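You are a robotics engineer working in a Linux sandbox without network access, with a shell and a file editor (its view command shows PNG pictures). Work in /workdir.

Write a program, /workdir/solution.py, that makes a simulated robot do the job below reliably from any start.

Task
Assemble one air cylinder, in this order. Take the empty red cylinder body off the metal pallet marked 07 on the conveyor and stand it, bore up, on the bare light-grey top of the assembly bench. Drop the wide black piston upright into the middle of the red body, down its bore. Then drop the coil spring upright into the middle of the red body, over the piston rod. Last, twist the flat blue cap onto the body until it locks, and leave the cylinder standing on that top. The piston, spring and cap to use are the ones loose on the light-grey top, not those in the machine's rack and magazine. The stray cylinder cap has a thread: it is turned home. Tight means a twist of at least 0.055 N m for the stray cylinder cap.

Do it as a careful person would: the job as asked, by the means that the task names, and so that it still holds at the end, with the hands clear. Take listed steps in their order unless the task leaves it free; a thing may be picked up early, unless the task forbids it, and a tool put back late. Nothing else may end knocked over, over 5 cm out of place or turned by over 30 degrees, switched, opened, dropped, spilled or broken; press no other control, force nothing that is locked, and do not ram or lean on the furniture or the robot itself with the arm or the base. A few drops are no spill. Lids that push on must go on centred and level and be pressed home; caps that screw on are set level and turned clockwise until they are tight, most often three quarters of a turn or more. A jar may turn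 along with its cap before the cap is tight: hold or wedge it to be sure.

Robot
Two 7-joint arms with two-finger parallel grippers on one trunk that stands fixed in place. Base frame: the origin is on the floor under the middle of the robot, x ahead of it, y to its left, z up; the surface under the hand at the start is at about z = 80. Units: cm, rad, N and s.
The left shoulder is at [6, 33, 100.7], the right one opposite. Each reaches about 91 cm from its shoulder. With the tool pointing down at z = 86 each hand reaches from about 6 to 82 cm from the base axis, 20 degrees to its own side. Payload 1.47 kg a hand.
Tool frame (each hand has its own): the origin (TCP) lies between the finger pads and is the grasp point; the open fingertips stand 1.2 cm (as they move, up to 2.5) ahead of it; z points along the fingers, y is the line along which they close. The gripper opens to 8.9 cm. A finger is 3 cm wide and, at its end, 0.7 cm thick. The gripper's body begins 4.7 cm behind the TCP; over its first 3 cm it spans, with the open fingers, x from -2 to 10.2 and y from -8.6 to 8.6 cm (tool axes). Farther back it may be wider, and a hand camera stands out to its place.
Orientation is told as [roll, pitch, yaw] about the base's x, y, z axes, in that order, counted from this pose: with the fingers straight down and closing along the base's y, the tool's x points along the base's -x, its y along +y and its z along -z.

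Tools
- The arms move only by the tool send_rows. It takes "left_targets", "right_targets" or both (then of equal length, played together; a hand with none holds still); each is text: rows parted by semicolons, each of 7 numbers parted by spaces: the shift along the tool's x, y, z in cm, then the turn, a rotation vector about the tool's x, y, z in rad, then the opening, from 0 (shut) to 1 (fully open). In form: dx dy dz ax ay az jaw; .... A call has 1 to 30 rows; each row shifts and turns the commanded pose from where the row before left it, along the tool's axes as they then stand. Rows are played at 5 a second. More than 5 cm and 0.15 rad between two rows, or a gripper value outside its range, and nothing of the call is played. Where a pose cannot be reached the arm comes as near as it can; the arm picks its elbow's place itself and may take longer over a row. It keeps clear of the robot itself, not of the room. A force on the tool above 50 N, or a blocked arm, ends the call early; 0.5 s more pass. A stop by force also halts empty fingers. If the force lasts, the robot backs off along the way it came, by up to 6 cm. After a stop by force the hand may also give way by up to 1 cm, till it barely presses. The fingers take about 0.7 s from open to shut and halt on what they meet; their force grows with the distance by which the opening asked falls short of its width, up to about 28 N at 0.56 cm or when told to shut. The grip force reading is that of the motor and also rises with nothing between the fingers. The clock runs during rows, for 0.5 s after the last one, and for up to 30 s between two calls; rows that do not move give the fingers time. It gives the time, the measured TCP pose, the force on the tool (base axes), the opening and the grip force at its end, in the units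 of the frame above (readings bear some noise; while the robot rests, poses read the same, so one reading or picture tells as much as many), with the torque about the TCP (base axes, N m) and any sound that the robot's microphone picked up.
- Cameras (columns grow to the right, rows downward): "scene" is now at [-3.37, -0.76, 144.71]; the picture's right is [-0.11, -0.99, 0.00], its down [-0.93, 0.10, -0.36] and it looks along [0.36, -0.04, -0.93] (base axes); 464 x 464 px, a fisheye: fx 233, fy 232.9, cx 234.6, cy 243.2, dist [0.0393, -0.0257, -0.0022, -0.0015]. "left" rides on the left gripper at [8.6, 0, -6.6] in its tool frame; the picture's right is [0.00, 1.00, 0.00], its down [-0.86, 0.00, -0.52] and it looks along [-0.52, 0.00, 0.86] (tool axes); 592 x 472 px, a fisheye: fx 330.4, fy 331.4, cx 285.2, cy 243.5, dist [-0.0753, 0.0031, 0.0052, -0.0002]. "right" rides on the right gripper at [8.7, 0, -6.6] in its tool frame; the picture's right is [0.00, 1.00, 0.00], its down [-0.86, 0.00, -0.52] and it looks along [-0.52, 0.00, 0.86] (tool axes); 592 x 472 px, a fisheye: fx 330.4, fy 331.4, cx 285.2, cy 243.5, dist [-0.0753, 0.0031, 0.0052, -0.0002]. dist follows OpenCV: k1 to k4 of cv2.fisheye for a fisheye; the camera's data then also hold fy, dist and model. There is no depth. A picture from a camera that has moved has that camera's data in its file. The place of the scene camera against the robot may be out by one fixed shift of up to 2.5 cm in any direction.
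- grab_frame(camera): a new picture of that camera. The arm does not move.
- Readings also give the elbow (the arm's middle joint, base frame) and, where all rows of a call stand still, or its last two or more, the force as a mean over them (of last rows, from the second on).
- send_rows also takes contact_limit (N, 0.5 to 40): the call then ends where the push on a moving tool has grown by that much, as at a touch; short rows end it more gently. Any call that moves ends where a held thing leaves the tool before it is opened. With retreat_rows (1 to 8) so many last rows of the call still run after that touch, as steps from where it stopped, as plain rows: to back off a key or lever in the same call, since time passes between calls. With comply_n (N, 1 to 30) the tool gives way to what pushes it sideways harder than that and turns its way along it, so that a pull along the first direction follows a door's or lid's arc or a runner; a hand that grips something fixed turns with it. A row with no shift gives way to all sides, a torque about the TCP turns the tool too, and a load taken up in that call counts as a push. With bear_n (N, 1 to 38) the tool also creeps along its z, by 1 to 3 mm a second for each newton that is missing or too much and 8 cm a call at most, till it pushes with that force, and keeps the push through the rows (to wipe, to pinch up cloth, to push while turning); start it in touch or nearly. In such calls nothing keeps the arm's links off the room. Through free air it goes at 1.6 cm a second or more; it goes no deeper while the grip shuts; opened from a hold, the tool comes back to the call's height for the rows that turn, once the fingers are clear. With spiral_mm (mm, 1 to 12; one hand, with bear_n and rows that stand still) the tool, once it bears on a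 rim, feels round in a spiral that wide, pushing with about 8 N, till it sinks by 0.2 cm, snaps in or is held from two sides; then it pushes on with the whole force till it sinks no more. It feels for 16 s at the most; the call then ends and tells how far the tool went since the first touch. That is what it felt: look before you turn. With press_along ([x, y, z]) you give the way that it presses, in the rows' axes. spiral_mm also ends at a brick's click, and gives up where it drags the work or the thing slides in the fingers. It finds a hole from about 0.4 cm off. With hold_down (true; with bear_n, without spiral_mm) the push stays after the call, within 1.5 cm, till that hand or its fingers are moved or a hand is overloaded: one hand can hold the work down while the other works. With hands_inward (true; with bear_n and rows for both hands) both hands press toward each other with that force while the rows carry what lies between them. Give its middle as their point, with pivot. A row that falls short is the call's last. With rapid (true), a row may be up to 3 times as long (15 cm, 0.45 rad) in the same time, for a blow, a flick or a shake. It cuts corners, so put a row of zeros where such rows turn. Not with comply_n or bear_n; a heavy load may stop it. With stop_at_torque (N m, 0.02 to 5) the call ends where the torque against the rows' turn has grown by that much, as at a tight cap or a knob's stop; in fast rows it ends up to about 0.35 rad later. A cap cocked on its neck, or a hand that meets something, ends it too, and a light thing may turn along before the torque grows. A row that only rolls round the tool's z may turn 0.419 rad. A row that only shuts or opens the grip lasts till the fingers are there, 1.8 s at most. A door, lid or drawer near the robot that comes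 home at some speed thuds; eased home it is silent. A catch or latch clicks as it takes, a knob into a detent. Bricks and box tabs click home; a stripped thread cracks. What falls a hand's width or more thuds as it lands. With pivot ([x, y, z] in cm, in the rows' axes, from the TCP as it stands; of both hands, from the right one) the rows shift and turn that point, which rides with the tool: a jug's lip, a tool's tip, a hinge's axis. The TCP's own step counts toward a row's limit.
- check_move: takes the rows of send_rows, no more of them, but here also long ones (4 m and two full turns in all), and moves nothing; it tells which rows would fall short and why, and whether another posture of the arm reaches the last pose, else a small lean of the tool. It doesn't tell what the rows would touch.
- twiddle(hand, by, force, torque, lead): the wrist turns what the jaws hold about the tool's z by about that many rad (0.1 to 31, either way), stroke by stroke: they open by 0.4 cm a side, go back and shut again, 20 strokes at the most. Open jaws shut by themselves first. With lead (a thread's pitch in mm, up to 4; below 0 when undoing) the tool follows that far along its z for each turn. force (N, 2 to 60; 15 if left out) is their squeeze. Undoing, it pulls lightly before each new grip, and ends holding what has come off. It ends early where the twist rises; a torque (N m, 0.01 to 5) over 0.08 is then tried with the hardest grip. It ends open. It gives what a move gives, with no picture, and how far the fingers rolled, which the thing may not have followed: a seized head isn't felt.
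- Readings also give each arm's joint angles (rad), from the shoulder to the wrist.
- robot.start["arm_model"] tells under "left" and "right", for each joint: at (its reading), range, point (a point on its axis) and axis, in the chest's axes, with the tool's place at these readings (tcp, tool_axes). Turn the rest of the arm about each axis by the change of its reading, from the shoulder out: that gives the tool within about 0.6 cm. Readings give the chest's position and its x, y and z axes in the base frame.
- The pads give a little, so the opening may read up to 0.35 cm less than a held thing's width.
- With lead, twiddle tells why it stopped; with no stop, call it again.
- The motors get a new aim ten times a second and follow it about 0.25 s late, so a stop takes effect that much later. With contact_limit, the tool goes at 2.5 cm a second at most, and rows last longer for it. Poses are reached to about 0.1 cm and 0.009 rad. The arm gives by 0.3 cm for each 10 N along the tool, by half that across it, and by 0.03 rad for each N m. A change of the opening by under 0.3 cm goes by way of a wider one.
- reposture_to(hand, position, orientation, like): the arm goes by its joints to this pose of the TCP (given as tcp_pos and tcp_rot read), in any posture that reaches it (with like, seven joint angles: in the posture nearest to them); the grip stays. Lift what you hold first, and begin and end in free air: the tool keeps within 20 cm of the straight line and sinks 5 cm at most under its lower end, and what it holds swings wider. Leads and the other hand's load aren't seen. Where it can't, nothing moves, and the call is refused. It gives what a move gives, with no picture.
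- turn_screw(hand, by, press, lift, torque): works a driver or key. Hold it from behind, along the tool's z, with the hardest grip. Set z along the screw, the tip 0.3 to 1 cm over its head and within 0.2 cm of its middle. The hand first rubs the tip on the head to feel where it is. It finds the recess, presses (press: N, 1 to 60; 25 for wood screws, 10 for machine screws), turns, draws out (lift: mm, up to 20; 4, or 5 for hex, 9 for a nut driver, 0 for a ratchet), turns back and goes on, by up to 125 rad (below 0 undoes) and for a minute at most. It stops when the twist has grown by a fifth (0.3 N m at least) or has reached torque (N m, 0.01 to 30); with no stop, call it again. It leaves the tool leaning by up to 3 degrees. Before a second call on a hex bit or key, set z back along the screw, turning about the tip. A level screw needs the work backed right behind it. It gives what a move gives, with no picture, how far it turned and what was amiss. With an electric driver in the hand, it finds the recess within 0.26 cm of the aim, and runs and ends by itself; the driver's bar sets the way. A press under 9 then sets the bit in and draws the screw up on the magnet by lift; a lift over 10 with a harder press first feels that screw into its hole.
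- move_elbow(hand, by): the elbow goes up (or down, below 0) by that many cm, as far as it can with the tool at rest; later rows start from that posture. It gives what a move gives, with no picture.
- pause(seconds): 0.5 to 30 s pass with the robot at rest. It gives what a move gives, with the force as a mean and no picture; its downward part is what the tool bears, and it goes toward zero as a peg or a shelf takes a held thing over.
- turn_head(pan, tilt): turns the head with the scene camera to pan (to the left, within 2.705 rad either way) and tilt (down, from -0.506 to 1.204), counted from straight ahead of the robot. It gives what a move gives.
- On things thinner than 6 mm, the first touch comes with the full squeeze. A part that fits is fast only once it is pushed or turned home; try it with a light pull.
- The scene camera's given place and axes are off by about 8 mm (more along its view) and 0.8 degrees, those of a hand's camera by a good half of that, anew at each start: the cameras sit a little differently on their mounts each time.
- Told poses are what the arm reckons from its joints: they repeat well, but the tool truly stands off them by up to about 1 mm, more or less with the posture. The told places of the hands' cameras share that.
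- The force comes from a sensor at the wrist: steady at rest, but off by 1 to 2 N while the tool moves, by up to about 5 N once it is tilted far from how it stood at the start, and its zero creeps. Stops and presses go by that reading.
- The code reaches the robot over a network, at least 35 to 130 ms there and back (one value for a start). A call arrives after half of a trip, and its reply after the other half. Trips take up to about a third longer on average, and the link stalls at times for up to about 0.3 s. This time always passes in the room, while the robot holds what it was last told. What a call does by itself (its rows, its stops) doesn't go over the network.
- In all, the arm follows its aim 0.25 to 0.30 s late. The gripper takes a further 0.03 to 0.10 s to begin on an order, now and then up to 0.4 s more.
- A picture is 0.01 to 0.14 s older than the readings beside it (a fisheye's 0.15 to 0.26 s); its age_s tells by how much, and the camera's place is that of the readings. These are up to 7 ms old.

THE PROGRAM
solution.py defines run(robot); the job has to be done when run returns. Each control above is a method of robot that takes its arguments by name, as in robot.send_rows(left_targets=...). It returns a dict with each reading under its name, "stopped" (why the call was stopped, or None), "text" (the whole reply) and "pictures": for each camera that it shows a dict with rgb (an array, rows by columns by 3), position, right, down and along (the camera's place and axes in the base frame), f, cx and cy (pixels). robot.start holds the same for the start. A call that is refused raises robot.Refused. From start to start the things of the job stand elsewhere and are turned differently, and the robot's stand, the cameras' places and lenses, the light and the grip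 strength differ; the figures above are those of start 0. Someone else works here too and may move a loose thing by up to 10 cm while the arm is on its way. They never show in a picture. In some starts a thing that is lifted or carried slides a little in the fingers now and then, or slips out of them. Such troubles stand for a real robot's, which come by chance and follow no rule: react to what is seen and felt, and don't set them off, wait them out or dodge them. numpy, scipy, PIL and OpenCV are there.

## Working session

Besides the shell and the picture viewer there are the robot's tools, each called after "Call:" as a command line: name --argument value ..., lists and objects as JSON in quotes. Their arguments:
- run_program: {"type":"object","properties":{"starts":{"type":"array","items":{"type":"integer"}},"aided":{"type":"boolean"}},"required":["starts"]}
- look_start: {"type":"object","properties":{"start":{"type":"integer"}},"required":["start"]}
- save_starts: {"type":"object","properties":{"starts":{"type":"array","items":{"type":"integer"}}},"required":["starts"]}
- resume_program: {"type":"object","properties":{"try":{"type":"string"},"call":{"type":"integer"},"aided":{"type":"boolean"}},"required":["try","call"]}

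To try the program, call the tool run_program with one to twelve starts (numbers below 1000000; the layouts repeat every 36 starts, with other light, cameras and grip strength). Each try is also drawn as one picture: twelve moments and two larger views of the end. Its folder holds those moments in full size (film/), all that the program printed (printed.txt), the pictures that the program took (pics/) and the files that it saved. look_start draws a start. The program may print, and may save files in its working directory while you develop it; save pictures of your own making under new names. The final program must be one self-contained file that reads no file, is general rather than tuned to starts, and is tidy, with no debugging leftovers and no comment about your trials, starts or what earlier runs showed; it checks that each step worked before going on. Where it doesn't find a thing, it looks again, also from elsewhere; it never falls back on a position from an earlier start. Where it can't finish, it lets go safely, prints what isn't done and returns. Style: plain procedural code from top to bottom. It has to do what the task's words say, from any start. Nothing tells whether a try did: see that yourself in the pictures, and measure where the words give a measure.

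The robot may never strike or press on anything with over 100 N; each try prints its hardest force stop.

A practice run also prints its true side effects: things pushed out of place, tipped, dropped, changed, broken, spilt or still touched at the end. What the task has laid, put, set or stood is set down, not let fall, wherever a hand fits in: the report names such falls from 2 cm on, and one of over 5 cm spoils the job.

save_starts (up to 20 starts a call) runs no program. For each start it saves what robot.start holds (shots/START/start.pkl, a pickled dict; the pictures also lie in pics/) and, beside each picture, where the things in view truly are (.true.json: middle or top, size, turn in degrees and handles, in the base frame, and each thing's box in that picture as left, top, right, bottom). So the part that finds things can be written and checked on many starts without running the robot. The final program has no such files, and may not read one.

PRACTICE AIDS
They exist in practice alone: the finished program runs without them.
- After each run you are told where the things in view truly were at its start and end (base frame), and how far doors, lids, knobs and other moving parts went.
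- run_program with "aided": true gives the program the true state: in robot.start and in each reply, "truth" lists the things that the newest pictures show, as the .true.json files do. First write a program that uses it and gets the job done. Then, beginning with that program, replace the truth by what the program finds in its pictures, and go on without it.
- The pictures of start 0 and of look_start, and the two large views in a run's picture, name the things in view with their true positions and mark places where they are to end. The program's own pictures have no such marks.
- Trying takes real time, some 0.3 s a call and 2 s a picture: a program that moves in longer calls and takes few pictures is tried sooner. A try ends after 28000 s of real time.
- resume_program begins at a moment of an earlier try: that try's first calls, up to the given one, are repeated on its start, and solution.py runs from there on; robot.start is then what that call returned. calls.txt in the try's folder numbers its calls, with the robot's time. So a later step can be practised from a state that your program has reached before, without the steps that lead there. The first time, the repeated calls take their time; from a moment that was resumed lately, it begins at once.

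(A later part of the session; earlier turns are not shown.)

```bash
cd /workdir && ls && wc -l core.py find.py main.py && cat final.sh build.sh && cat core.py
```

```text
__pycache__
b17.py
b18.py
bore.py
build.sh
calx.py
calx2.py
cam0.py
core.py
crop.py
dbg.py
det0.py
det1.py
ev.sh
final.sh
final_v1.py
find.py
find_v1.py
fit0.py
helix.py
hp.py
kin.py
lg.sh
lib0.py
lint.py
main.py
main_v1.py
main_v2.py
mk17.py
mont.py
o1.py
o10.py
o2.py
o3.py
o4.py
o5.py
o6.py
o7.py
o8.pkl
o8.py
o9.py
off.py
old
pics
rel.py
runs
seq.py
shots
sm.py
sol_keep.py
solution.py
start0
t1.py
t10.py
t11.py
t12.py
t13.py
t14.py
t15.py
t16.py
t17.py
t18.py
t2.py
t3.py
t4.py
t5.py
t6.py
t7.py
t8.py
t9.py
tab.py
up.py
v
x21.npy
  312 core.py
  149 find.py
  418 main.py
  879 total
cat core.py find.py main.py | grep -v "^ *log(" > solution.py && python3 -m py_compile solution.py && python3 lint.py solution.py
cat core.py find.py main.py dbg.py > solution.py && python3 -m pyflakes solution.py 2>/dev/null; python3 -m py_compile solution.py
"""Assembles one air cylinder with the left hand and its camera. Lengths are in cm, angles in rad."""
import numpy as np
import cv2
from scipy.ndimage import gaussian_filter1d, gaussian_gradient_magnitude, label, map_coordinates
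from scipy.optimize import least_squares
from scipy.spatial.transform import Rotation

UP = np.array([0.0, 0.0, 1.0])
DOWNWARD = np.diag([-1.0, 1.0, -1.0])
CAMERA = np.array([8.6, 0.0, -6.6])
SHOULDER = np.array([6.0, 33.0])
HOME = [42.0, 12.0, 110.0]
FULL_GAP = 8.88
CELL = 0.1
ATTEMPTS = 10

# Each part as coaxial cylinders (radius, bottom, top) over its foot. "cylinder" is the cap on the body.
SOLIDS = {
    "body": [(1.99, 0.0, 2.47)],
    "piston": [(0.975, 0.0, 0.45), (0.39, 0.45, 2.05)],
    "spring": [(0.75, 0.0, 1.4)],
    "cap": [(2.0, 0.43, 0.8)],
    "cylinder": [(2.0, 2.53, 2.9)],
}
# Edges on the body's top (radius, height, 1 where the red lies inside the edge).
RINGS = {"body": [(1.225, 2.43, 1), (1.07, 2.43, -1), (1.73, 2.47, -1)]}
# Height at which a part shows in a view from above.
LEVEL = {"body": 1.2, "piston": 0.5, "spring": 0.7, "cap": 0.6, "cylinder": 2.7}
# Width in the fingers, opening on the way down, height of the fingertips, places along the fingers' width.
GRIP = {
    "body": {"width": 4.0, "open": 5.6, "tips": 0.9, "offsets": (0.0,)},
    "piston": {"width": 0.77, "open": 2.6, "tips": 1.25, "offsets": (0.7, 0.0, -0.8)},
    "spring": {"width": 1.48, "open": 2.4, "tips": 0.7, "offsets": (0.7, 0.0, -0.8)},
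    "cap": {"width": 4.0, "open": 5.0, "tips": 0.47, "offsets": (0.0,)},
}
# Ways to lie after a fall: the axis's angle from upright, and a point on the axis (over the foot, over the bench).
FALLEN = {
    "body": [(np.pi / 2, 1.23, 2.0), (np.pi, 1.23, 1.23)],
    "piston": [(1.92, 0.45, 0.92)],
    "spring": [(np.pi / 2, 0.7, 0.75)],
}
state = {}


def need(condition, otherwise):
    if not condition:
        raise RuntimeError(otherwise)


# ---------------------------------------------------------------- the arm

def turn(axis, angle):
    return Rotation.from_rotvec(np.asarray(axis, float) * angle).as_matrix()


def facing(yaw, lean=0.0):
    """Tool axes with the fingers down, leaning toward the camera's side by lean."""
    return turn(UP, yaw) @ DOWNWARD @ turn([0, 1, 0], lean)


def finger_gap():
    return state["reply"]["left_finger_gap"]


def tip_reach(gap):
    """How far the fingertips stand ahead of the TCP at an opening."""
    return np.sqrt(5.5 ** 2 - (gap / 2 - 0.9) ** 2) - 2.97


def tool():
    axes = Rotation.from_euler("xyz", state["reply"]["left_tcp_rot"]).as_matrix() @ DOWNWARD
    return np.array(state["reply"]["left_tcp_pos"]) + state["drift"], axes


def heading():
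    across = tool()[1][:, 1]
    return (np.arctan2(-across[0], across[1]) + 0.6) % (2 * np.pi) - 0.6


def tip_height():
    return tool()[0][2] - tip_reach(finger_gap())


def play(rows, **options):
    """Send rows of six numbers with the present opening. Gives the reason of a stop, or None."""
    for first in range(0, len(rows), 30):
        text = "; ".join(" ".join("%.5f" % v for v in [*row, state["jaw"]]) for row in rows[first:first + 30])
        state["reply"] = state["robot"].send_rows(left_targets=text, **options)
        if state["reply"]["stopped"]:
            return state["reply"]["stopped"]
    return None


def move(place=None, axes=None, gap=None, step=4.0, rest=0, **options):
    start, begin = tool()
    way = np.zeros(3) if place is None else place - start
    spin = np.zeros(3) if axes is None else Rotation.from_matrix(begin.T @ axes).as_rotvec()
    if gap is not None:
        state["jaw"] = gap / FULL_GAP
    count = int(max(1, np.ceil(np.linalg.norm(way) / step), np.ceil(np.linalg.norm(spin) / 0.14)))
    rows = [[*((begin @ turn(spin, i / count)).T @ way / count), *(spin / count)] for i in range(count)]
    return play(rows + [[0] * 6] * rest, **options)


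def go(place, yaw, lean=0.0, slack=1.0, **options):
    """Go to a pose, rolling the way that the wrist allows, and check that the hand got there."""
    if abs(yaw - heading()) > 2.5:
        go((tool()[0] + place) / 2, (yaw + heading()) / 2, lean, 8.0)
    stopped = move(place, facing(yaw, lean), **options)
    need(not stopped, stopped)
    need(np.linalg.norm(tool()[0] - place) < slack, "the arm fell short")


def rise(height):
    place = tool()[0]
    if place[2] < state["bench"] + height - 0.5:
        move(np.r_[place[:2], state["bench"] + height], step=2.0)


def raise_elbow():
    state["reply"] = state["robot"].move_elbow(hand="left", by=20)


def touch(depth, limit=3.0):
    """Sink slowly by at most the depth. Tells whether something was felt."""
    stopped = move(tool()[0] - UP * depth, step=0.12, contact_limit=limit)
    need(not stopped or "left the tool" not in stopped, stopped)
    return bool(stopped)


def twist(angles, force, **options):
    """Roll clockwise, row by row, while pushing down."""
    return play([[0, 0, 0, 0, 0, angle] for angle in angles], bear_n=force, **options)


def set_posture(hand, place, axes, like):
    angles = Rotation.from_matrix(axes @ DOWNWARD).as_euler("xyz")
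    state["reply"] = state["robot"].reposture_to(hand=hand, position=place, orientation=angles.tolist(), like=like)


def go_home():
    """Bring the arm high over the bench, in the posture from which the wrist rolls freely."""
    rise(30)
    move(np.array(HOME))
    set_posture("left", HOME, facing(np.pi, 0.3), [0.5, 0, 0, 1.8, 0, 1.3, 0.5])


# ---------------------------------------------------------------- the camera

def told_axes(picture):
    u, _, vt = np.linalg.svd(np.stack([picture["right"], picture["down"], picture["along"]], 1))
    return u @ vt


def mounted(picture, error):
    """A picture with its camera's place and axes corrected by a shift and a turn."""
    told = told_axes(picture)
    return dict(picture, origin=picture["position"] + told @ error[:3], axes=told @ turn(error[3:], 1))


def project(view, points):
    local = (np.asarray(points) - view["origin"]) @ view["axes"]
    radius = np.hypot(local[..., 0], local[..., 1]) + 1e-9
    angle = np.arctan2(radius, local[..., 2])
    scale = angle * np.polyval([*view["dist"][::-1], 1.0], angle ** 2) / radius
    return local[..., :2] * scale[..., None] * [view["f"], view["fy"]] + [view["cx"], view["cy"]]


def unhidden(view):
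    """Mask of the pixels that show neither the gripper nor the lens's rim."""
    mask = np.zeros(view["rgb"].shape[:2], np.uint8)
    cv2.circle(mask, (int(view["cx"]), int(view["cy"])), int(view["f"] * 0.97), 1, -1)
    place, axes = view["tool"]
    half, tip = finger_gap() / 2, tip_reach(finger_gap())
    boxes = [(1.55, half - 0.05, half + 0.8, tip + 0.05, -4), (1.5, half, half + 1.4, tip - 1.1, -4),
             (1.8, half, half + 2.0, tip - 3.4, -4.7), (1.8, half, half + 5.0, tip - 4.4, -4.7),
             (2.6, 0, 5.5, -4.2, -5)]
    for side in (-1, 1):
        for x, y0, y1, z0, z1 in boxes:
            corners = np.array([[a, side * b, c] for a in (-x, x) for b in (y0, y1) for c in (z0, z1)])
            hull = cv2.convexHull(project(view, place + corners @ axes.T).round().astype(np.int32))
            cv2.fillConvexPoly(mask, hull, 0)
    return cv2.erode(mask, np.ones((5, 5), np.uint8)) > 0


def look():
    """Take a picture, with the elbow well over the conveyor, and bring the tool's reading in line with the camera's."""
    x, y, z = state["reply"]["left_elbow"]
    if x > 15 and y > 27 and z < 125:
        raise_elbow()
    picture = state["robot"].grab_frame(camera="left")["pictures"]["left"]
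    view = mounted(picture, state["mount"])
    view["tool"] = tool()
    if state["seat"]:
        seat, seat_axes = state["seat"]
        axes = told_axes(picture) @ seat_axes.T
        view["tool"] = picture["position"] - axes @ seat, axes
        state["drift"] = view["tool"][0] - state["reply"]["left_tcp_pos"]
    view["free"] = unhidden(view)
    return view


def look_from(place, height, lean=0.3):
    """Look with the camera straight over a place and the hand on the side where there is room."""
    near = place[0] < 30 or np.linalg.norm(place[:2] - SHOULDER) < 38
    yaw = 0.1 if near and height < 25 else np.pi
    target = place + UP * height - facing(yaw, lean) @ CAMERA
    rise(min(target[2] - state["bench"], 7))
    go(target, yaw, lean, slack=8.0, rest=2)
    return look()


# ---------------------------------------------------------------- fitting outlines

def likeness(view, name):
    """Picture, in linear light, that is higher on a part than around it."""
    if name not in view:
        light = (view["rgb"].astype(np.float32) / 255) ** 2.2
        light /= np.median(light[view["free"]])
        weights = {"body": [1, -1, 0], "cap": [-1, 0, 0], "cylinder": [-1, 0, 0]}.get(name, [-1 / 3] * 3)
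        view[name] = light @ np.array(weights, np.float32)
    return view[name]


def outline(view, name, foot, axes, rings):
    """Points of a part's visible edges: in its own axes, in the picture, and normals that point off the part."""
    angles = np.linspace(0, 2 * np.pi, 72, endpoint=False)
    pieces = [(r, z0, z1, 1) for r, z0, z1 in SOLIDS[name]]
    if rings and (view["origin"] - foot) @ axes[:, 2] > 5:
        pieces += [(r, z, z, sign) for r, z, sign in RINGS.get(name, [])]
    loops = []
    for r, z0, z1, sign in pieces:
        own = np.vstack([np.c_[r * np.cos(angles), r * np.sin(angles), np.full(72, z)] for z in (z0, z1)])
        pixels = project(view, foot + own @ axes.T)
        order = cv2.convexHull(pixels.astype(np.float32), returnPoints=False)[:, 0]
        order = np.r_[order, order[0]]
        way = np.r_[0, np.cumsum(np.linalg.norm(np.diff(pixels[order], axis=0), axis=1))]
        at = np.linspace(0, way[-1], max(20, int(way[-1] / 3)), endpoint=False)
        table = np.c_[own, pixels][order]
        here, ahead, behind = (np.stack([np.interp((at + d) % way[-1], way, column) for column in table.T], 1)
                               for d in (0, 1.5, -1.5))
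        normal = sign * (ahead - behind)[:, [4, 3]] * [1, -1]
        loops.append(np.c_[here, normal / np.linalg.norm(normal, axis=1)[:, None]])
    solids = [loop[:, 3:5].astype(np.float32) for loop in loops[:len(SOLIDS[name])]]
    for i in range(len(solids)):
        for other in solids[:i] + solids[i + 1:]:
            loops[i] = loops[i][[cv2.pointPolygonTest(other, (u, v), True) < -1.5 for u, v in loops[i][:, 3:5]]]
    points = np.vstack(loops)
    seen = map_coordinates(view["free"].astype(np.uint8), points[:, [4, 3]].T, order=0) > 0
    return points[seen, :3], points[seen, 3:5], points[seen, 5:]


def edges(view, name, foot, axes, reach, rings):
    """Measured edges near the expected ones: own points, normals, places along the normals, number looked for."""
    own, pixels, normal = outline(view, name, foot, axes, rings)
    picture = likeness(view, name)
    steps = np.arange(-reach - 2, reach + 2.01, 0.25)
    profile = 0
    for aside in (-1, 0, 1):
        spots = pixels[:, None] + steps[:, None] * normal[:, None] + aside * (normal[:, ::-1] * [-1, 1])[:, None]
        profile = profile + map_coordinates(picture, [spots[..., 1], spots[..., 0]], order=1, mode="nearest") / 3
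    fall = -4 * gaussian_filter1d(profile, 3, axis=1, order=1, mode="nearest")
    peak = (fall[:, 8:-8] >= fall[:, 7:-9]) & (fall[:, 8:-8] >= fall[:, 9:-7])
    strength = fall[:, 8:-8] * peak
    if name == "spring":
        # Of the coil's many edges the outermost strong one is its outline.
        strength = (strength > 0.45 * strength.max(1, keepdims=True, initial=0)) * np.arange(1, peak.shape[1] + 1)
    best, each = np.argmax(strength, 1) + 8, np.arange(len(own))
    before, top, after = (fall[each, best + d] for d in (-1, 0, 1))
    offset = steps[best] + 0.125 * np.clip((before - after) / np.minimum(before - 2 * top + after, -1e-6), -1, 1)
    good = peak[each, best - 8] & (top > 0.012)
    return own[good], normal[good], ((pixels * normal).sum(1) + offset)[good], len(own)


def fit(view, name, pose_of, guess, reaches=(8, 4, 2), stiffness=0.1):
    """Fit the numbers of pose_of to a part's edges. Gives them and the share of the outline that agrees."""
    numbers, share = np.r_[guess, 0.0], 0.0
    for reach in reaches:
        own, normal, found, sought = edges(view, name, *pose_of(numbers[:-1]), reach, reach < 5)
        if len(own) < 8:
            return numbers[:-1], 0.0

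        def misses(x):
            foot, axes = pose_of(x[:-1])
            return (project(view, foot + own @ axes.T) * normal).sum(1) - found - x[-1]

        numbers = least_squares(lambda x: np.r_[misses(x), stiffness * (x[:-1] - guess), 4 * x[-1]], numbers,
                                loss="cauchy", f_scale=max(0.4, reach / 5)).x
        share = (np.abs(misses(numbers)) < 0.9).sum() / sought
    return numbers[:-1], share


def fit_standing(view, name, foot):
    """Foot of an upright part near a rough place of known height, and the share of its outline that agrees."""
    fits = [fit(view, name, lambda x: (np.r_[x, foot[2]], np.eye(3)), foot[:2] + aside)
            for aside in ((0, 0), (0.35, 0), (-0.35, 0), (0, 0.35), (0, -0.35))]
    place, share = max(fits, key=lambda result: result[1])
    return np.r_[place, foot[2]], share


def fit_upright(view, name, foot, stiffness):
    """The same for an upright part of unknown height."""
    return fit(view, name, lambda x: (x, np.eye(3)), foot, (10, 6, 4, 2), stiffness)


def fit_fallen(view, name, way, place, headings):
    """Place and heading of a part that lies in one of its ways, and the share of its outline that agrees."""
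    def pose_of(x):
        axes = turn(UP, x[2]) @ turn([0, 1, 0], way[0])
        return np.r_[x[:2], state["bench"] + way[2]] - way[1] * axes[:, 2], axes

    return max((fit(view, name, pose_of, np.r_[place[:2], at]) for at in headings), key=lambda result: result[1])
```

```bash
cd /workdir && cat find.py
```

```text
# ---------------------------------------------------------------- finding things

def plan_view(view, centre, half):
    """The picture laid out on a level plane through the centre: colours, mask of what is seen, places."""
    span = np.arange(-half, half + CELL / 2, CELL)
    places = centre + np.stack(np.broadcast_arrays(span[:, None], span[None], 0.0), -1)
    pixels = project(view, places).astype(np.float32)
    colours = cv2.remap(view["rgb"].astype(np.float32) + 4, pixels, None, cv2.INTER_LINEAR, None, cv2.BORDER_REPLICATE)
    seen = cv2.remap(view["free"].astype(np.uint8), pixels, None, cv2.INTER_NEAREST) > 0
    return colours / np.median(view["rgb"][view["free"]] + 4.0, axis=0), seen, places


def disc(radius):
    size = 2 * int(round(radius / CELL)) + 1
    return cv2.getStructuringElement(cv2.MORPH_ELLIPSE, (size, size))


def roughness(colours):
    return gaussian_gradient_magnitude(np.log(colours.mean(2)), 1.5) / CELL


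def learn_top(view):
    """Widen the known outline of the bench top by the largest plain patch in a view from above."""
    colours, seen, places = plan_view(view, np.r_[view["origin"][:2], state["bench"]], 28)
    plain = cv2.morphologyEx((seen & (roughness(colours) < 0.1)).astype(np.uint8), cv2.MORPH_OPEN, disc(1.0))
    patches = label(plain)[0]
    patch = patches == 1 + np.argmax(np.bincount(patches.ravel(), minlength=2)[1:])
    points = places[patch, :2].astype(np.float32)
    state["top"] = cv2.convexHull(np.vstack([points, state["top"]]))[:, 0]


def inside_top(place):
    return cv2.pointPolygonTest(state["top"], (float(place[0]), float(place[1])), True)


def coloured_cells(view, name, centre, half):
    """Mask of what is red or blue on a level plane, and the places."""
    colours, seen, places = plan_view(view, centre, half)
    red, green, blue = np.moveaxis(colours, 2, 0)
    mask = red > 1.7 * np.maximum(green, blue) if name == "body" else (blue > 2 * red) & (blue > 1.3 * green)
    return cv2.morphologyEx((mask & seen).astype(np.uint8), cv2.MORPH_CLOSE, disc(0.2)), places


def coloured_blobs(view, name, centre, half):
    """Middles and widths of the red or blue blobs on a level plane, largest first."""
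    mask, places = coloured_cells(view, name, centre, half)
    blobs = []
    for contour in cv2.findContours(mask, cv2.RETR_EXTERNAL, cv2.CHAIN_APPROX_NONE)[0]:
        (column, row), sides, _ = cv2.minAreaRect(contour)
        area = cv2.contourArea(contour)
        if min(sides) * CELL > 1.2 and area > 0.55 * sides[0] * sides[1] and max(sides) < 2.2 * min(sides):
            blobs.append((area, places[0, 0] + CELL * np.array([row, column, 0]), (min(sides) + 1) * CELL))
    return [blob[1:] for blob in sorted(blobs, key=lambda blob: -blob[0])]


def dark_spots(view, centre, half):
    """Small uncoloured spots that are darker than what lies round them: place, depth and how alone each stands."""
    colours, seen, places = plan_view(view, centre, half)
    grey = colours.mean(2)
    coloured = (np.ptp(colours, axis=2) > 0.55 * (grey + 0.3)).astype(np.uint8)
    grey[cv2.dilate(cv2.morphologyEx(coloured, cv2.MORPH_CLOSE, disc(1.3)), disc(0.1)) > 0] = np.median(grey)
    middle, smooth = cv2.GaussianBlur(grey, (0, 0), 0.35 / CELL), cv2.GaussianBlur(grey, (0, 0), 0.15 / CELL)
    angles = np.linspace(0, 2 * np.pi, 16, endpoint=False)
    steps = np.round(1.6 / CELL * np.c_[np.cos(angles), np.sin(angles)]).astype(int)
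    ring = np.array([np.roll(smooth, step, (0, 1)) for step in steps])
    around = np.minimum(np.maximum(ring[:8], ring[8:]).min(0), np.sort(ring, 0)[5])
    depth = (1 - middle / around) * cv2.erode(seen.astype(np.uint8), disc(1.0), borderValue=0)
    peaks = (depth == cv2.dilate(depth, disc(1.2))) & (depth > 0.18)
    ring = np.sort(ring[:, peaks], 0)
    alone = (ring[1] - middle[peaks]) / (ring[12] - middle[peaks])
    return zip(places[peaks], depth[peaks], alone)


def sighted(view, name, centre, half):
    """Scores and rough places of what may be the named part on the bench top or just beside it, likeliest first."""
    centre = np.r_[centre[:2], state["bench"] + LEVEL[name]]
    if name in ("piston", "spring"):
        spots = [(alone, place) for place, depth, alone in dark_spots(view, centre, half)
                 if (depth > 0.5 if name == "piston" else depth < 0.66)]
    else:
        spots = [(1.0, place) for place, width in coloured_blobs(view, name, centre, half) if 2.2 < width < 5.6]
    spots = [(score + np.clip(0.2 * inside_top(place), -0.3, 0), np.r_[place[:2], state["bench"]])
             for score, place in spots if inside_top(place) > -6.5]
    return sorted(spots, key=lambda spot: -spot[0])


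def free_spot(view, near=(40, 8)):
    """A place on the bare top that is in easy reach and far from everything else."""
    colours, seen, places = plan_view(view, np.array([40.0, 8.0, state["bench"]]), 20)
    plain = (seen & (roughness(colours) < 0.15)).astype(np.uint8)
    room = cv2.distanceTransform(plain, cv2.DIST_L2, 5) * CELL
    merit = np.minimum(room, 7.0) - 0.2 * np.linalg.norm(places[..., :2] - near, axis=2)
    best = np.unravel_index(np.argmax(merit), merit.shape)
    need(room[best] > 3.5 and inside_top(places[best]) > 4, "no free place on the bench top")
    return places[best]


def clear_grip(view, name, foot):
    """Yaw and offset along the fingers' width that keep the open hand clear of the part's neighbours."""
    colours, seen, places = plan_view(view, foot, 6)
    near = (places - foot)[..., :2]
    top = np.zeros(seen.shape, np.uint8)
    cv2.fillConvexPoly(top, ((state["top"] - places[0, 0, :2]) / CELL)[:, ::-1].round().astype(np.int32), 1)
    outside = cv2.distanceTransform(1 - top, cv2.DIST_L2, 5) * CELL
    apart = np.linalg.norm(near, axis=2) > SOLIDS[name][0][0] + 0.45
    clutter = (roughness(colours) > 0.5) & seen & apart & (cv2.erode(top, disc(0.4)) > 0)
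    choices = []
    for yaw in np.arange(0, 2.7, 0.2):
        axes = facing(yaw)
        along, across = np.moveaxis(near @ axes[:2, :2], 2, 0)
        overhang = max(0.0, -inside_top(foot + 10 * axes[:, 0]) - 1) * (yaw > 1.6)
        for rank, offset in enumerate(GRIP[name]["offsets"]):
            beside = np.maximum(np.abs(along + offset) - 1.5, 0)
            beyond = np.maximum(np.abs(np.abs(across) - GRIP[name]["open"] / 2 - 0.7) - 0.7, 0)
            clearance = np.hypot(beside, beyond)
            crowding = 10 * np.maximum(0.8 - clearance[clutter], 0).sum() * CELL ** 2 + outside[clearance == 0].max()
            tried = sum(3 * max(0.0, 1 - abs(yaw - at) - abs(offset - by) / 2) for at, by in state["blocked"])
            choices.append((crowding + overhang + tried + 0.3 * rank + 0.2 * abs(yaw - 1.2), yaw, offset))
    return min(choices)[1:]


def on_rim(view, name, foot):
    """Foot of a piston or spring that stands on the body's rim and hides its red, or None."""
    colours, _, places = plan_view(view, foot + UP * 2.9, 3.2)
    rim = np.abs(np.linalg.norm((places - foot)[..., :2], axis=2) - 1.5) < 0.35
    hidden = np.where(colours[..., 0] < 1.3 * colours[..., 1], 1.0, -1.0) * rim
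    ring = cv2.circle(np.zeros((21, 21)), (10, 10), int(SOLIDS[name][0][0] / CELL), 1)
    score = cv2.filter2D(hidden, -1, ring / ring.sum())
    best = np.unravel_index(np.argmax(score), score.shape)
    log('rim', round(score[best], 2), places[best] - foot)
    return places[best] - UP * 0.43 if score[best] > 0.06 else None


def contents(view, foot):
    """What shows in the body's bore from straight above: its red floor, the piston, or the spring round the rod."""
    colours, _, places = plan_view(view, foot + UP * 2.1, 1.2)
    apart = np.linalg.norm((places - foot)[..., :2], axis=2)
    red, green, _ = np.median(colours[apart < 0.8], axis=0)
    rod = np.median(colours[apart < 0.3, 1])
    angles = np.linspace(0, 2 * np.pi, 24, endpoint=False)
    middles = np.argwhere(apart < 0.36).T[:, :, None]
    circles = middles + 0.68 / CELL * np.array([[np.cos(angles)], [np.sin(angles)]])
    ring = np.percentile(map_coordinates(colours[..., 1], circles, order=1), 25, axis=1).max()
    log('contents', round(red / green, 2), round(ring / rod, 2))
    if red > 2.5 * green:
        return []
    return ["piston", "spring"] if ring > 0.5 * rod else ["piston"]
```

```bash
cd /workdir && sed -n 1,420p main.py
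```

```text
def body_seen(view):
    """Foot of the red body on the conveyor, from its size in a view from above, or None."""
    for place, width in coloured_blobs(view, "body", view["origin"] - UP * 20, 22):
        top = view["origin"] + (place - view["origin"]) * 4.0 / width
        if top[2] > state["bench"] + 8:
            foot, share = fit_upright(view, "body", top - UP * 2.3, 0.3)
            log('body seen', top, foot, share)
            if share > 0.5:
                return foot
    return None


def survey(name, expected=None):
    """Places where a part may be: the expected one, likely ones from one lookout after another, doubtful ones."""
    if expected is not None:
        yield expected
    doubtful = []
    for x, y in ((46, 12), (38, -6), (56, 0), (34, 20), (46, -16)):
        view = look_from(np.array([x, y, state["bench"]]), 34, 0.4)
        learn_top(view)
        for score, place in sighted(view, name, view["origin"], 26)[:3]:
            if score > (0.2 if name == "piston" else 0.45):
                yield place
            elif score > 0:
                doubtful.append((score, place))
    for _, place in sorted(doubtful, key=lambda spot: -spot[0])[:4]:
        yield place


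def rough_places(view, name, place):
    places = [rough for _, rough in sighted(view, name, place, 8)[:2]]
    return places + [place] if name in ("piston", "spring") else places


def inspect(name, place):
    """Look closely at a place. Gives the foot of the part that stands there, or None, and the view."""
    view = look_from(place, 16)
    for rough in rough_places(view, name, place):
        foot, share = fit_standing(view, name, rough)
        log('inspect', name, foot, share)
        if share > 0.55 and np.linalg.norm(foot - place) > 1.5:
            view = look_from(foot, 16)
            foot, share = fit_standing(view, name, foot)
        if share > (0.55 if name == "piston" else 0.7):
            return foot, view
    return None, view


def locate(name, expected=None):
    """Foot of a part on the bench top and a view from straight above it. A part that has fallen is stood up."""
    for place in survey(name, expected):
        foot, view = inspect(name, place)
        if foot is not None:
            return foot, view
        below = [at for at in rough_places(view, name, place) if np.linalg.norm((at - view["origin"])[:2]) < 2.5]
        for way in FALLEN.get(name, []) if below else []:
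            pose, share = fit_fallen(view, name, way, below[0], np.arange(16) * np.pi / 8)
            log('fallen', name, pose, round(share, 2), way)
            if share > (0.7 if inside_top(pose) > -1 else 0.85):
                stand_up(name, way, pose)
                raise RuntimeError("the %s had fallen over" % name)
    raise RuntimeError("the %s is not to be seen on the bench top" % name)


def look_into_body():
    state["body"], view = locate("body", state["body"])
    return contents(view, state["body"])


def calibrate(foot):
    """Find how the camera sits on its mount from several views of the cap."""
    views, seen = [], []
    for yaw, back, height in ((2.9, 0, 11), (2.0, 3, 8), (1.4, 7, 7), (0.7, 4, 7), (0.1, 0, 6.5)):
        go(foot + UP * height - back * facing(yaw)[:, 0], yaw, slack=3.0, gap=FULL_GAP, rest=2)
        views.append(look())
        spots = sighted(views[-1], "cap", foot, 6)
        need(spots, "the cap has been moved")
        place, share = fit_upright(views[-1], "cap", spots[0][1], 1.0)
        need(share > 0.4, "the cap is not clear to see")
        seen.append(edges(views[-1], "cap", place, np.eye(3), 2, False))

    def misses(x):
        return [(project(mounted(view, x[:6]), own + np.r_[x[6:8], foot[2]]) * normal).sum(1) - found - x[8]
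                for view, (own, normal, found, _) in zip(views, seen)]

    x = np.r_[np.zeros(6), foot[:2], 0.0]
    for loss in ("linear", "cauchy"):
        x = least_squares(lambda x: np.r_[np.concatenate(misses(x)), x[:3], 60 * x[3:6]], x, loss=loss, f_scale=0.5).x
    worst = sorted(np.median(np.abs(miss)) for miss in misses(x))
    log('calibrated', np.round(worst, 2), x[:6])
    need(worst[-2] < 0.5 and worst[-1] < 2.0, "the views of the cap do not agree")
    terms = np.vstack([np.c_[view["tool"][1], np.eye(3)[:, :2]] for view in views])
    seat = np.linalg.lstsq(terms, np.concatenate([view["position"] - view["tool"][0] for view in views]), rcond=None)[0]
    seat_axes = Rotation.from_matrix([view["tool"][1].T @ told_axes(view) for view in views]).mean().as_matrix()
    state["mount"], state["seat"] = x[:6], (seat[:3], seat_axes)


# ---------------------------------------------------------------- handling parts

def holds():
    return bool(state["held"]) and abs(finger_gap() - state["held"][2]) < 0.3


def check_hold():
    need(holds(), "the %s is not in the fingers" % state["held"][0])


def held_foot():
    place, axes = tool()
    return place + axes @ state["held"][1]


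def held_height():
    return held_foot()[2] - state["bench"]


def grasp(name, foot, width):
    """Shut the fingers on a part, which centres it between them, and note where its foot is in the tool's axes."""
    move(gap=0)
    place, axes = tool()
    state["held"] = name, axes.T @ (foot - place) * [1, 0, 1], width
    check_hold()
    log('own', axes.T @ (foot - place))


def carry(foot, yaw, lean=0.0, step=3.0, **options):
    go(foot - facing(yaw, lean) @ state["held"][1], yaw, lean, step=step, **options)
    check_hold()


def release():
    width, state["held"] = state["held"][2], None
    move(gap=width + 1.0)
    move(tool()[0] + UP * 2.0, step=1.0)


def set_down(spot):
    name = state["held"][0]
    move(tool()[0] + (spot - held_foot()) * [1, 1, 0], step=3.0)
    check_hold()
    move(tool()[0] + UP * (1.0 - held_height()), contact_limit=4)
    check_hold()
    need(held_height() < 1.8 and touch(2.0), "the %s did not meet the bench" % name)
    check_hold()
    release()


def take_from_conveyor():
    """Grip the body on its pallet and bring it over the bench. Gives the hand's yaw and lean, or None."""
    yaw, lean = np.pi, 0.26
    rise(20)
    go(np.array([50, 20, state["bench"] + 30]), yaw, 0.4, gap=6.0)
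    foot, places = None, [(65, 36), (52, 36), (74, 40)]
    while foot is None and places:
        foot = body_seen(look_from(np.r_[places.pop(0), state["bench"]], 42, 0.4))
    if foot is None:
        go(np.array([46, 14, state["bench"] + 30]), yaw, 0.4)
        return None
    foot = body_seen(look_from(foot, 16.5, lean))
    need(foot is not None, "the body has been moved")
    place = foot + UP * 1.15 - facing(yaw, lean)[:, 2] * tip_reach(4.0)
    go(place + UP * 3.5, yaw, lean)
    move(place, contact_limit=4)
    need(tool()[0][2] < place[2] + 0.5, "the fingers met something over the pallet")
    grasp("body", foot, 4.0)
    carry(foot + UP * 2.0, yaw, lean, step=1.0)
    carry(np.array([49, 18, foot[2] + 2.0]), yaw, lean)
    return yaw, lean


def pick(name, foot, view):
    """Grip a part that stands on the bench and lift it over the body's height. Gives the hand's yaw and lean."""
    grip = GRIP[name]
    yaw, offset = clear_grip(view, name, foot)
    log('grip', round(yaw, 1), offset)
    aside = -offset * facing(yaw)[:, 0]
    go(foot + aside + UP * 6.5, yaw, gap=grip["open"] + 1.5, rest=2)
    view = look()
    foot, share = fit_standing(view, name, foot)
    log('over', name, foot, round(share, 2))
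    need(share > 0.45, "the %s has been moved" % name)
    go(foot + aside + UP * 6.0, yaw, gap=grip["open"])
    if not move(foot + aside + UP * (tip_reach(grip["open"]) + 0.4), contact_limit=3):
        touch(0.8)
    if tip_height() > foot[2] + 0.3:
        state["blocked"].append((yaw, offset))
    need(abs(tip_height() - foot[2]) < 0.3, "the fingers did not reach the bench beside the %s" % name)
    log('floor', round(tip_height() - foot[2], 2))
    foot = fit_standing(view, name, np.r_[foot[:2], tip_height()])[0]
    go(foot + aside + UP * (grip["tips"] + tip_reach(grip["width"])), yaw)
    grasp(name, foot, grip["width"])
    state["spare"] = foot
    carry(foot + UP * 3.1, yaw, step=1.0)
    return yaw, 0.0


def stand_up(name, way, pose):
    """Tip a fallen part's end on the camera's side up. Where that is the wrong end, lay the part down turned round."""
    room = free_spot(look_from(np.array([40, 4, state["bench"]]), 30, 0.4), (40, 2))
    state["spare"] = room + 4.5 * facing(0.4)[:, 0]
    width = 2 * SOLIDS[name][0][0]
    for _ in range(2):
        yaw = pose[2] % np.pi
        go(np.r_[pose[:2], state["bench"] + 8] + 2 * facing(yaw)[:, 0], yaw, gap=width + 3, rest=2)
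        view = look()
        pose, share = fit_fallen(view, name, way, pose, pose[2] + np.arange(4) * np.pi / 2)
        log('fallen over', pose, round(share, 2))
        need(share > 0.55, "the %s has been moved" % name)
    right_end = fit_fallen(view, name, way, pose, [yaw + np.pi])[1] > 0.6
    log('fallen end', fit_fallen(view, name, way, pose, [yaw + np.pi]))
    middle = np.r_[pose[:2], state["bench"] + way[2]]
    place = middle + 0.6 * facing(yaw)[:, 0] + UP * (tip_reach(width) - 0.5)
    go(place + UP * 3.5, yaw, gap=width + 1.2)
    need(not move(place, contact_limit=3), "the fingers met something beside the %s" % name)
    grasp(name, middle, width)
    carry(middle + UP * 3.8, yaw, step=1.5)
    carry(state["spare"] + UP * (way[2] + 3.8), 0.4 if right_end else 0.4 + np.pi)
    raise_elbow()
    carry(state["spare"] + UP * 4.5, heading(), 1.2 * right_end)
    need(touch(4.2) and held_height() < width / 2 + 1.2, "the %s did not meet the bench" % name)
    log('fallen height', round(held_height(), 2), state["spare"])
    release()


def hover(yaw):
    """Carry the held part beside the body, find the body anew and bring the part over its bore."""
    carry(state["body"] + UP * 3.1 - 4.8 * facing(yaw)[:, 0], yaw, rest=2)
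    view = look()
    foot = fit_standing(view, "body", state["body"])[0]
    log('body', foot, round(fit_upright(view, "body", foot, 2.0)[1], 2))
    need(fit_upright(view, "body", foot, 2.0)[1] > 0.6, "the body has been moved")
    state["body"] = foot
    carry(foot + UP * 3.0, yaw, step=1.6)


def enter_bore(name, yaw):
    """Lower the held part into the bore. Where it meets the rim, lift it a little and try close by."""
    for hop in range(14):
        carry(state["body"] + UP * 2.7 + turn(UP, 2.4 * hop) @ [0.02 * hop, 0, 0], yaw)
        need(touch(GRIP[name]["tips"] + 0.7, 2.0), "the body was not felt")
        log('depth (%d)' % hop, round(held_height(), 2))
        check_hold()
        if held_height() < 2.05:
            return
        need(held_height() < 2.62, "the %s has slid in the fingers" % name)
        move(tool()[0] + UP * 0.25)
    raise RuntimeError("the %s did not enter the bore" % name)


def feel_cap(foot):
    """Height of the cap's top over the bench, felt with the fingertips, or None where it is not on the body."""
    go(foot + UP * 6.6, 2.4, gap=1.4)
    return tip_height() - state["bench"] if touch(1.7) else None


def take_off(name, foot, yaw):
    """Grip a part that has fallen onto the body and end the attempt, which sets it back on the bench."""
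    grip = GRIP[name]
    go(foot + UP * 5.5, yaw, gap=grip["open"] + 0.7)
    move(foot + UP * (grip["tips"] - 0.2 + tip_reach(grip["width"])), contact_limit=3)
    grasp(name, foot, grip["width"])
    raise RuntimeError("the %s lay loose on the body" % name)


def slide_body(way):
    """Grip the body and draw it along the bench, so that what leans on it sinks down flat."""
    foot, yaw = state["body"], np.arctan2(way[1], way[0]) % np.pi
    need(inside_top(foot + 3.5 * way) > 2, "no room to slide the body")
    go(foot + way + UP * 8, yaw, gap=5.6)
    need(not move(foot + way + UP * (0.9 + tip_reach(4.0)), contact_limit=3), "the fingers met something by the body")
    grasp("body", foot, 4.0)
    state["body"] = state["spare"] = foot + 3.5 * way
    carry(state["body"] + UP * 0.1, yaw, step=0.7)
    release()


def cap_has_taken():
    """Tell whether the cap sits in the body's thread. One that has only fallen onto the body is got off it."""
    blue, places = coloured_cells(look_from(state["body"], 16), "cap", state["body"] + UP * 2.7, 5.5)
    if blue.sum() * CELL ** 2 < 2:
        return False
    place = np.r_[places[blue > 0, :2].mean(0), state["bench"]]
    apart = np.linalg.norm(place - state["body"])
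    log('loose', place, apart, blue.sum() * CELL ** 2)
    if apart > 1.8:
        if apart < 3.0:
            slide_body((state["body"] - place) / apart)
        return False
    height = feel_cap(place)
    if height is not None and height > 3.08:
        rise(7)
        take_off("cap", place + UP * (height - 0.8), 2.4)
    return height is not None


def let_go():
    """Set down what the hand still holds, lift the hand clear and open it."""
    move()
    for aside in ((0, 0, 0), (-5, 0, 0), (0, -5, 0)):
        if holds():
            try:
                move(tool()[0] + UP * max(0.0, 3.1 - held_height()), step=1.0)
                set_down(state["spare"] + aside)
            except RuntimeError:
                move()
    if state["jaw"] == 0:
        move(gap=min(finger_gap() + 1.0, FULL_GAP))
    state["held"] = None
    move(tool()[0] + UP * 2.0, step=1.0)
    rise(8)
    move(gap=FULL_GAP)


# ---------------------------------------------------------------- the steps

def prepare():
    """Bring the arms into easy postures, feel the height of the bench top and calibrate the camera."""
    set_posture("right", [30.0, -38.0, 115.0], facing(-1.57), [0, -0.3, 0, 1.4, 0, 1.6, -1.5])
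    go_home()
    cap = next(survey("cap"), None)
    need(cap is not None, "the cap is not to be seen on the bench top")
    state["spare"] = free_spot(look())
    go(state["spare"] + UP * 7, 2.4, gap=4.0)
    go(state["spare"] + UP * 3.5, 2.4, contact_limit=4)
    need(touch(2.5) and abs(tip_height() - state["bench"]) < 0.6, "the bench top was not felt")
    state["bench"] = tip_height()
    spots = sighted(look_from(cap, 18), "cap", cap, 12)
    need(spots, "the cap has been moved")
    calibrate(spots[0][1])


def stand_body():
    pose = take_from_conveyor() if state["body"] is None else None
    state["body"] = state["spare"]
    if pose is None:
        pose = pick("body", *locate("body"))
    carry(np.array([34, 8, state["bench"] + 3.5]), *pose, rest=1)
    state["body"] = state["spare"] = free_spot(look())
    set_down(state["body"])
    need(not look_into_body(), "the body is not empty")


def drop_in(name):
    state["body"], view = locate("body", state["body"])
    loose = on_rim(view, name, state["body"])
    if loose is not None:
        x, y, _ = loose - state["body"]
        take_off(name, loose, np.arctan2(x, -y) % np.pi)
    if name not in contents(view, state["body"]):
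        pick(name, *locate(name))
        hover(1.2)
        enter_bore(name, 1.2)
        release()
        need(name in look_into_body(), "the %s does not show in the bore" % name)


def screw_cap_on():
    """Set the cap level on the body, push till its thread takes and turn it by the rim till the body follows."""
    if cap_has_taken():
        return
    need(len(look_into_body()) == 2, "piston and spring do not show in the bore")
    pick("cap", *locate("cap"))
    hover(2.4)
    carry(state["body"] + UP * 2.8, 2.4)
    need(touch(1.2), "the body was not felt")
    log('depth', round(held_height(), 2))
    twist([0] * 4, 8)
    log('depth', round(held_height(), 2))
    need(holds() and 1.8 < held_height() < 2.27, "the cap did not take")
    twist([0.1] * 9, 8)
    state["body"] = np.r_[held_foot()[:2], state["bench"]]
    release()
    state["body"] = locate("cylinder", state["body"])[0]


def tighten_cap():
    """Press the cylinder onto the bench with the fingertips, so that the body holds, and turn the cap tight."""
    state["body"] = locate("cylinder", state["body"])[0]
    need(feel_cap(state["body"]), "the cap was not felt")
    log('top', round(tip_height() - state['bench'], 2))
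    twist([0] * 8 + [0.03] * 4, 24)
    stopped = twist([0] * 4 + [0.03] * 25, 24, stop_at_torque=0.08)
    need(stopped and "torque" in stopped, "the cap's twist stayed low")
    move(tool()[0] + UP * 0.6)
    need(touch(1.5) and abs(tip_height() - state["bench"] - 2.9) < 0.18, "the cap does not sit home on the body")
    log('top', round(tip_height() - state['bench'], 2))
    locate("cylinder", state["body"])


def persist(title, step, *arguments):
    """Run a step until its own checks pass."""
    state["blocked"] = []
    for attempt in range(ATTEMPTS):
        try:
            if attempt:
                let_go()
                go_home()
            step(*arguments)
            return True
        except (RuntimeError, ValueError, cv2.error, state["robot"].Refused) as trouble:
            print("While %s: %s." % (title, str(trouble).split(";")[0]))
            log('TROUBLE', trouble)
    return False


def run(robot):
    state.update(robot=robot, reply=robot.start, jaw=1.0, mount=np.zeros(6), seat=None, drift=np.zeros(3),
                 bench=80.0, top=np.zeros((0, 2), np.float32), held=None, body=None)
    steps = [("finding the bench and the parts", prepare), ("standing the body on the bench", stand_body),
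             ("dropping the piston in", drop_in, "piston"), ("dropping the spring in", drop_in, "spring"),
             ("screwing the cap on", screw_cap_on), ("tightening the cap", tighten_cap)]
    while steps and persist(*steps[0]):
        steps.pop(0)
    let_go()
    rise(20)
    print("Not done: " + ", ".join(step[0] for step in steps) if steps else "The cylinder is assembled.")
```

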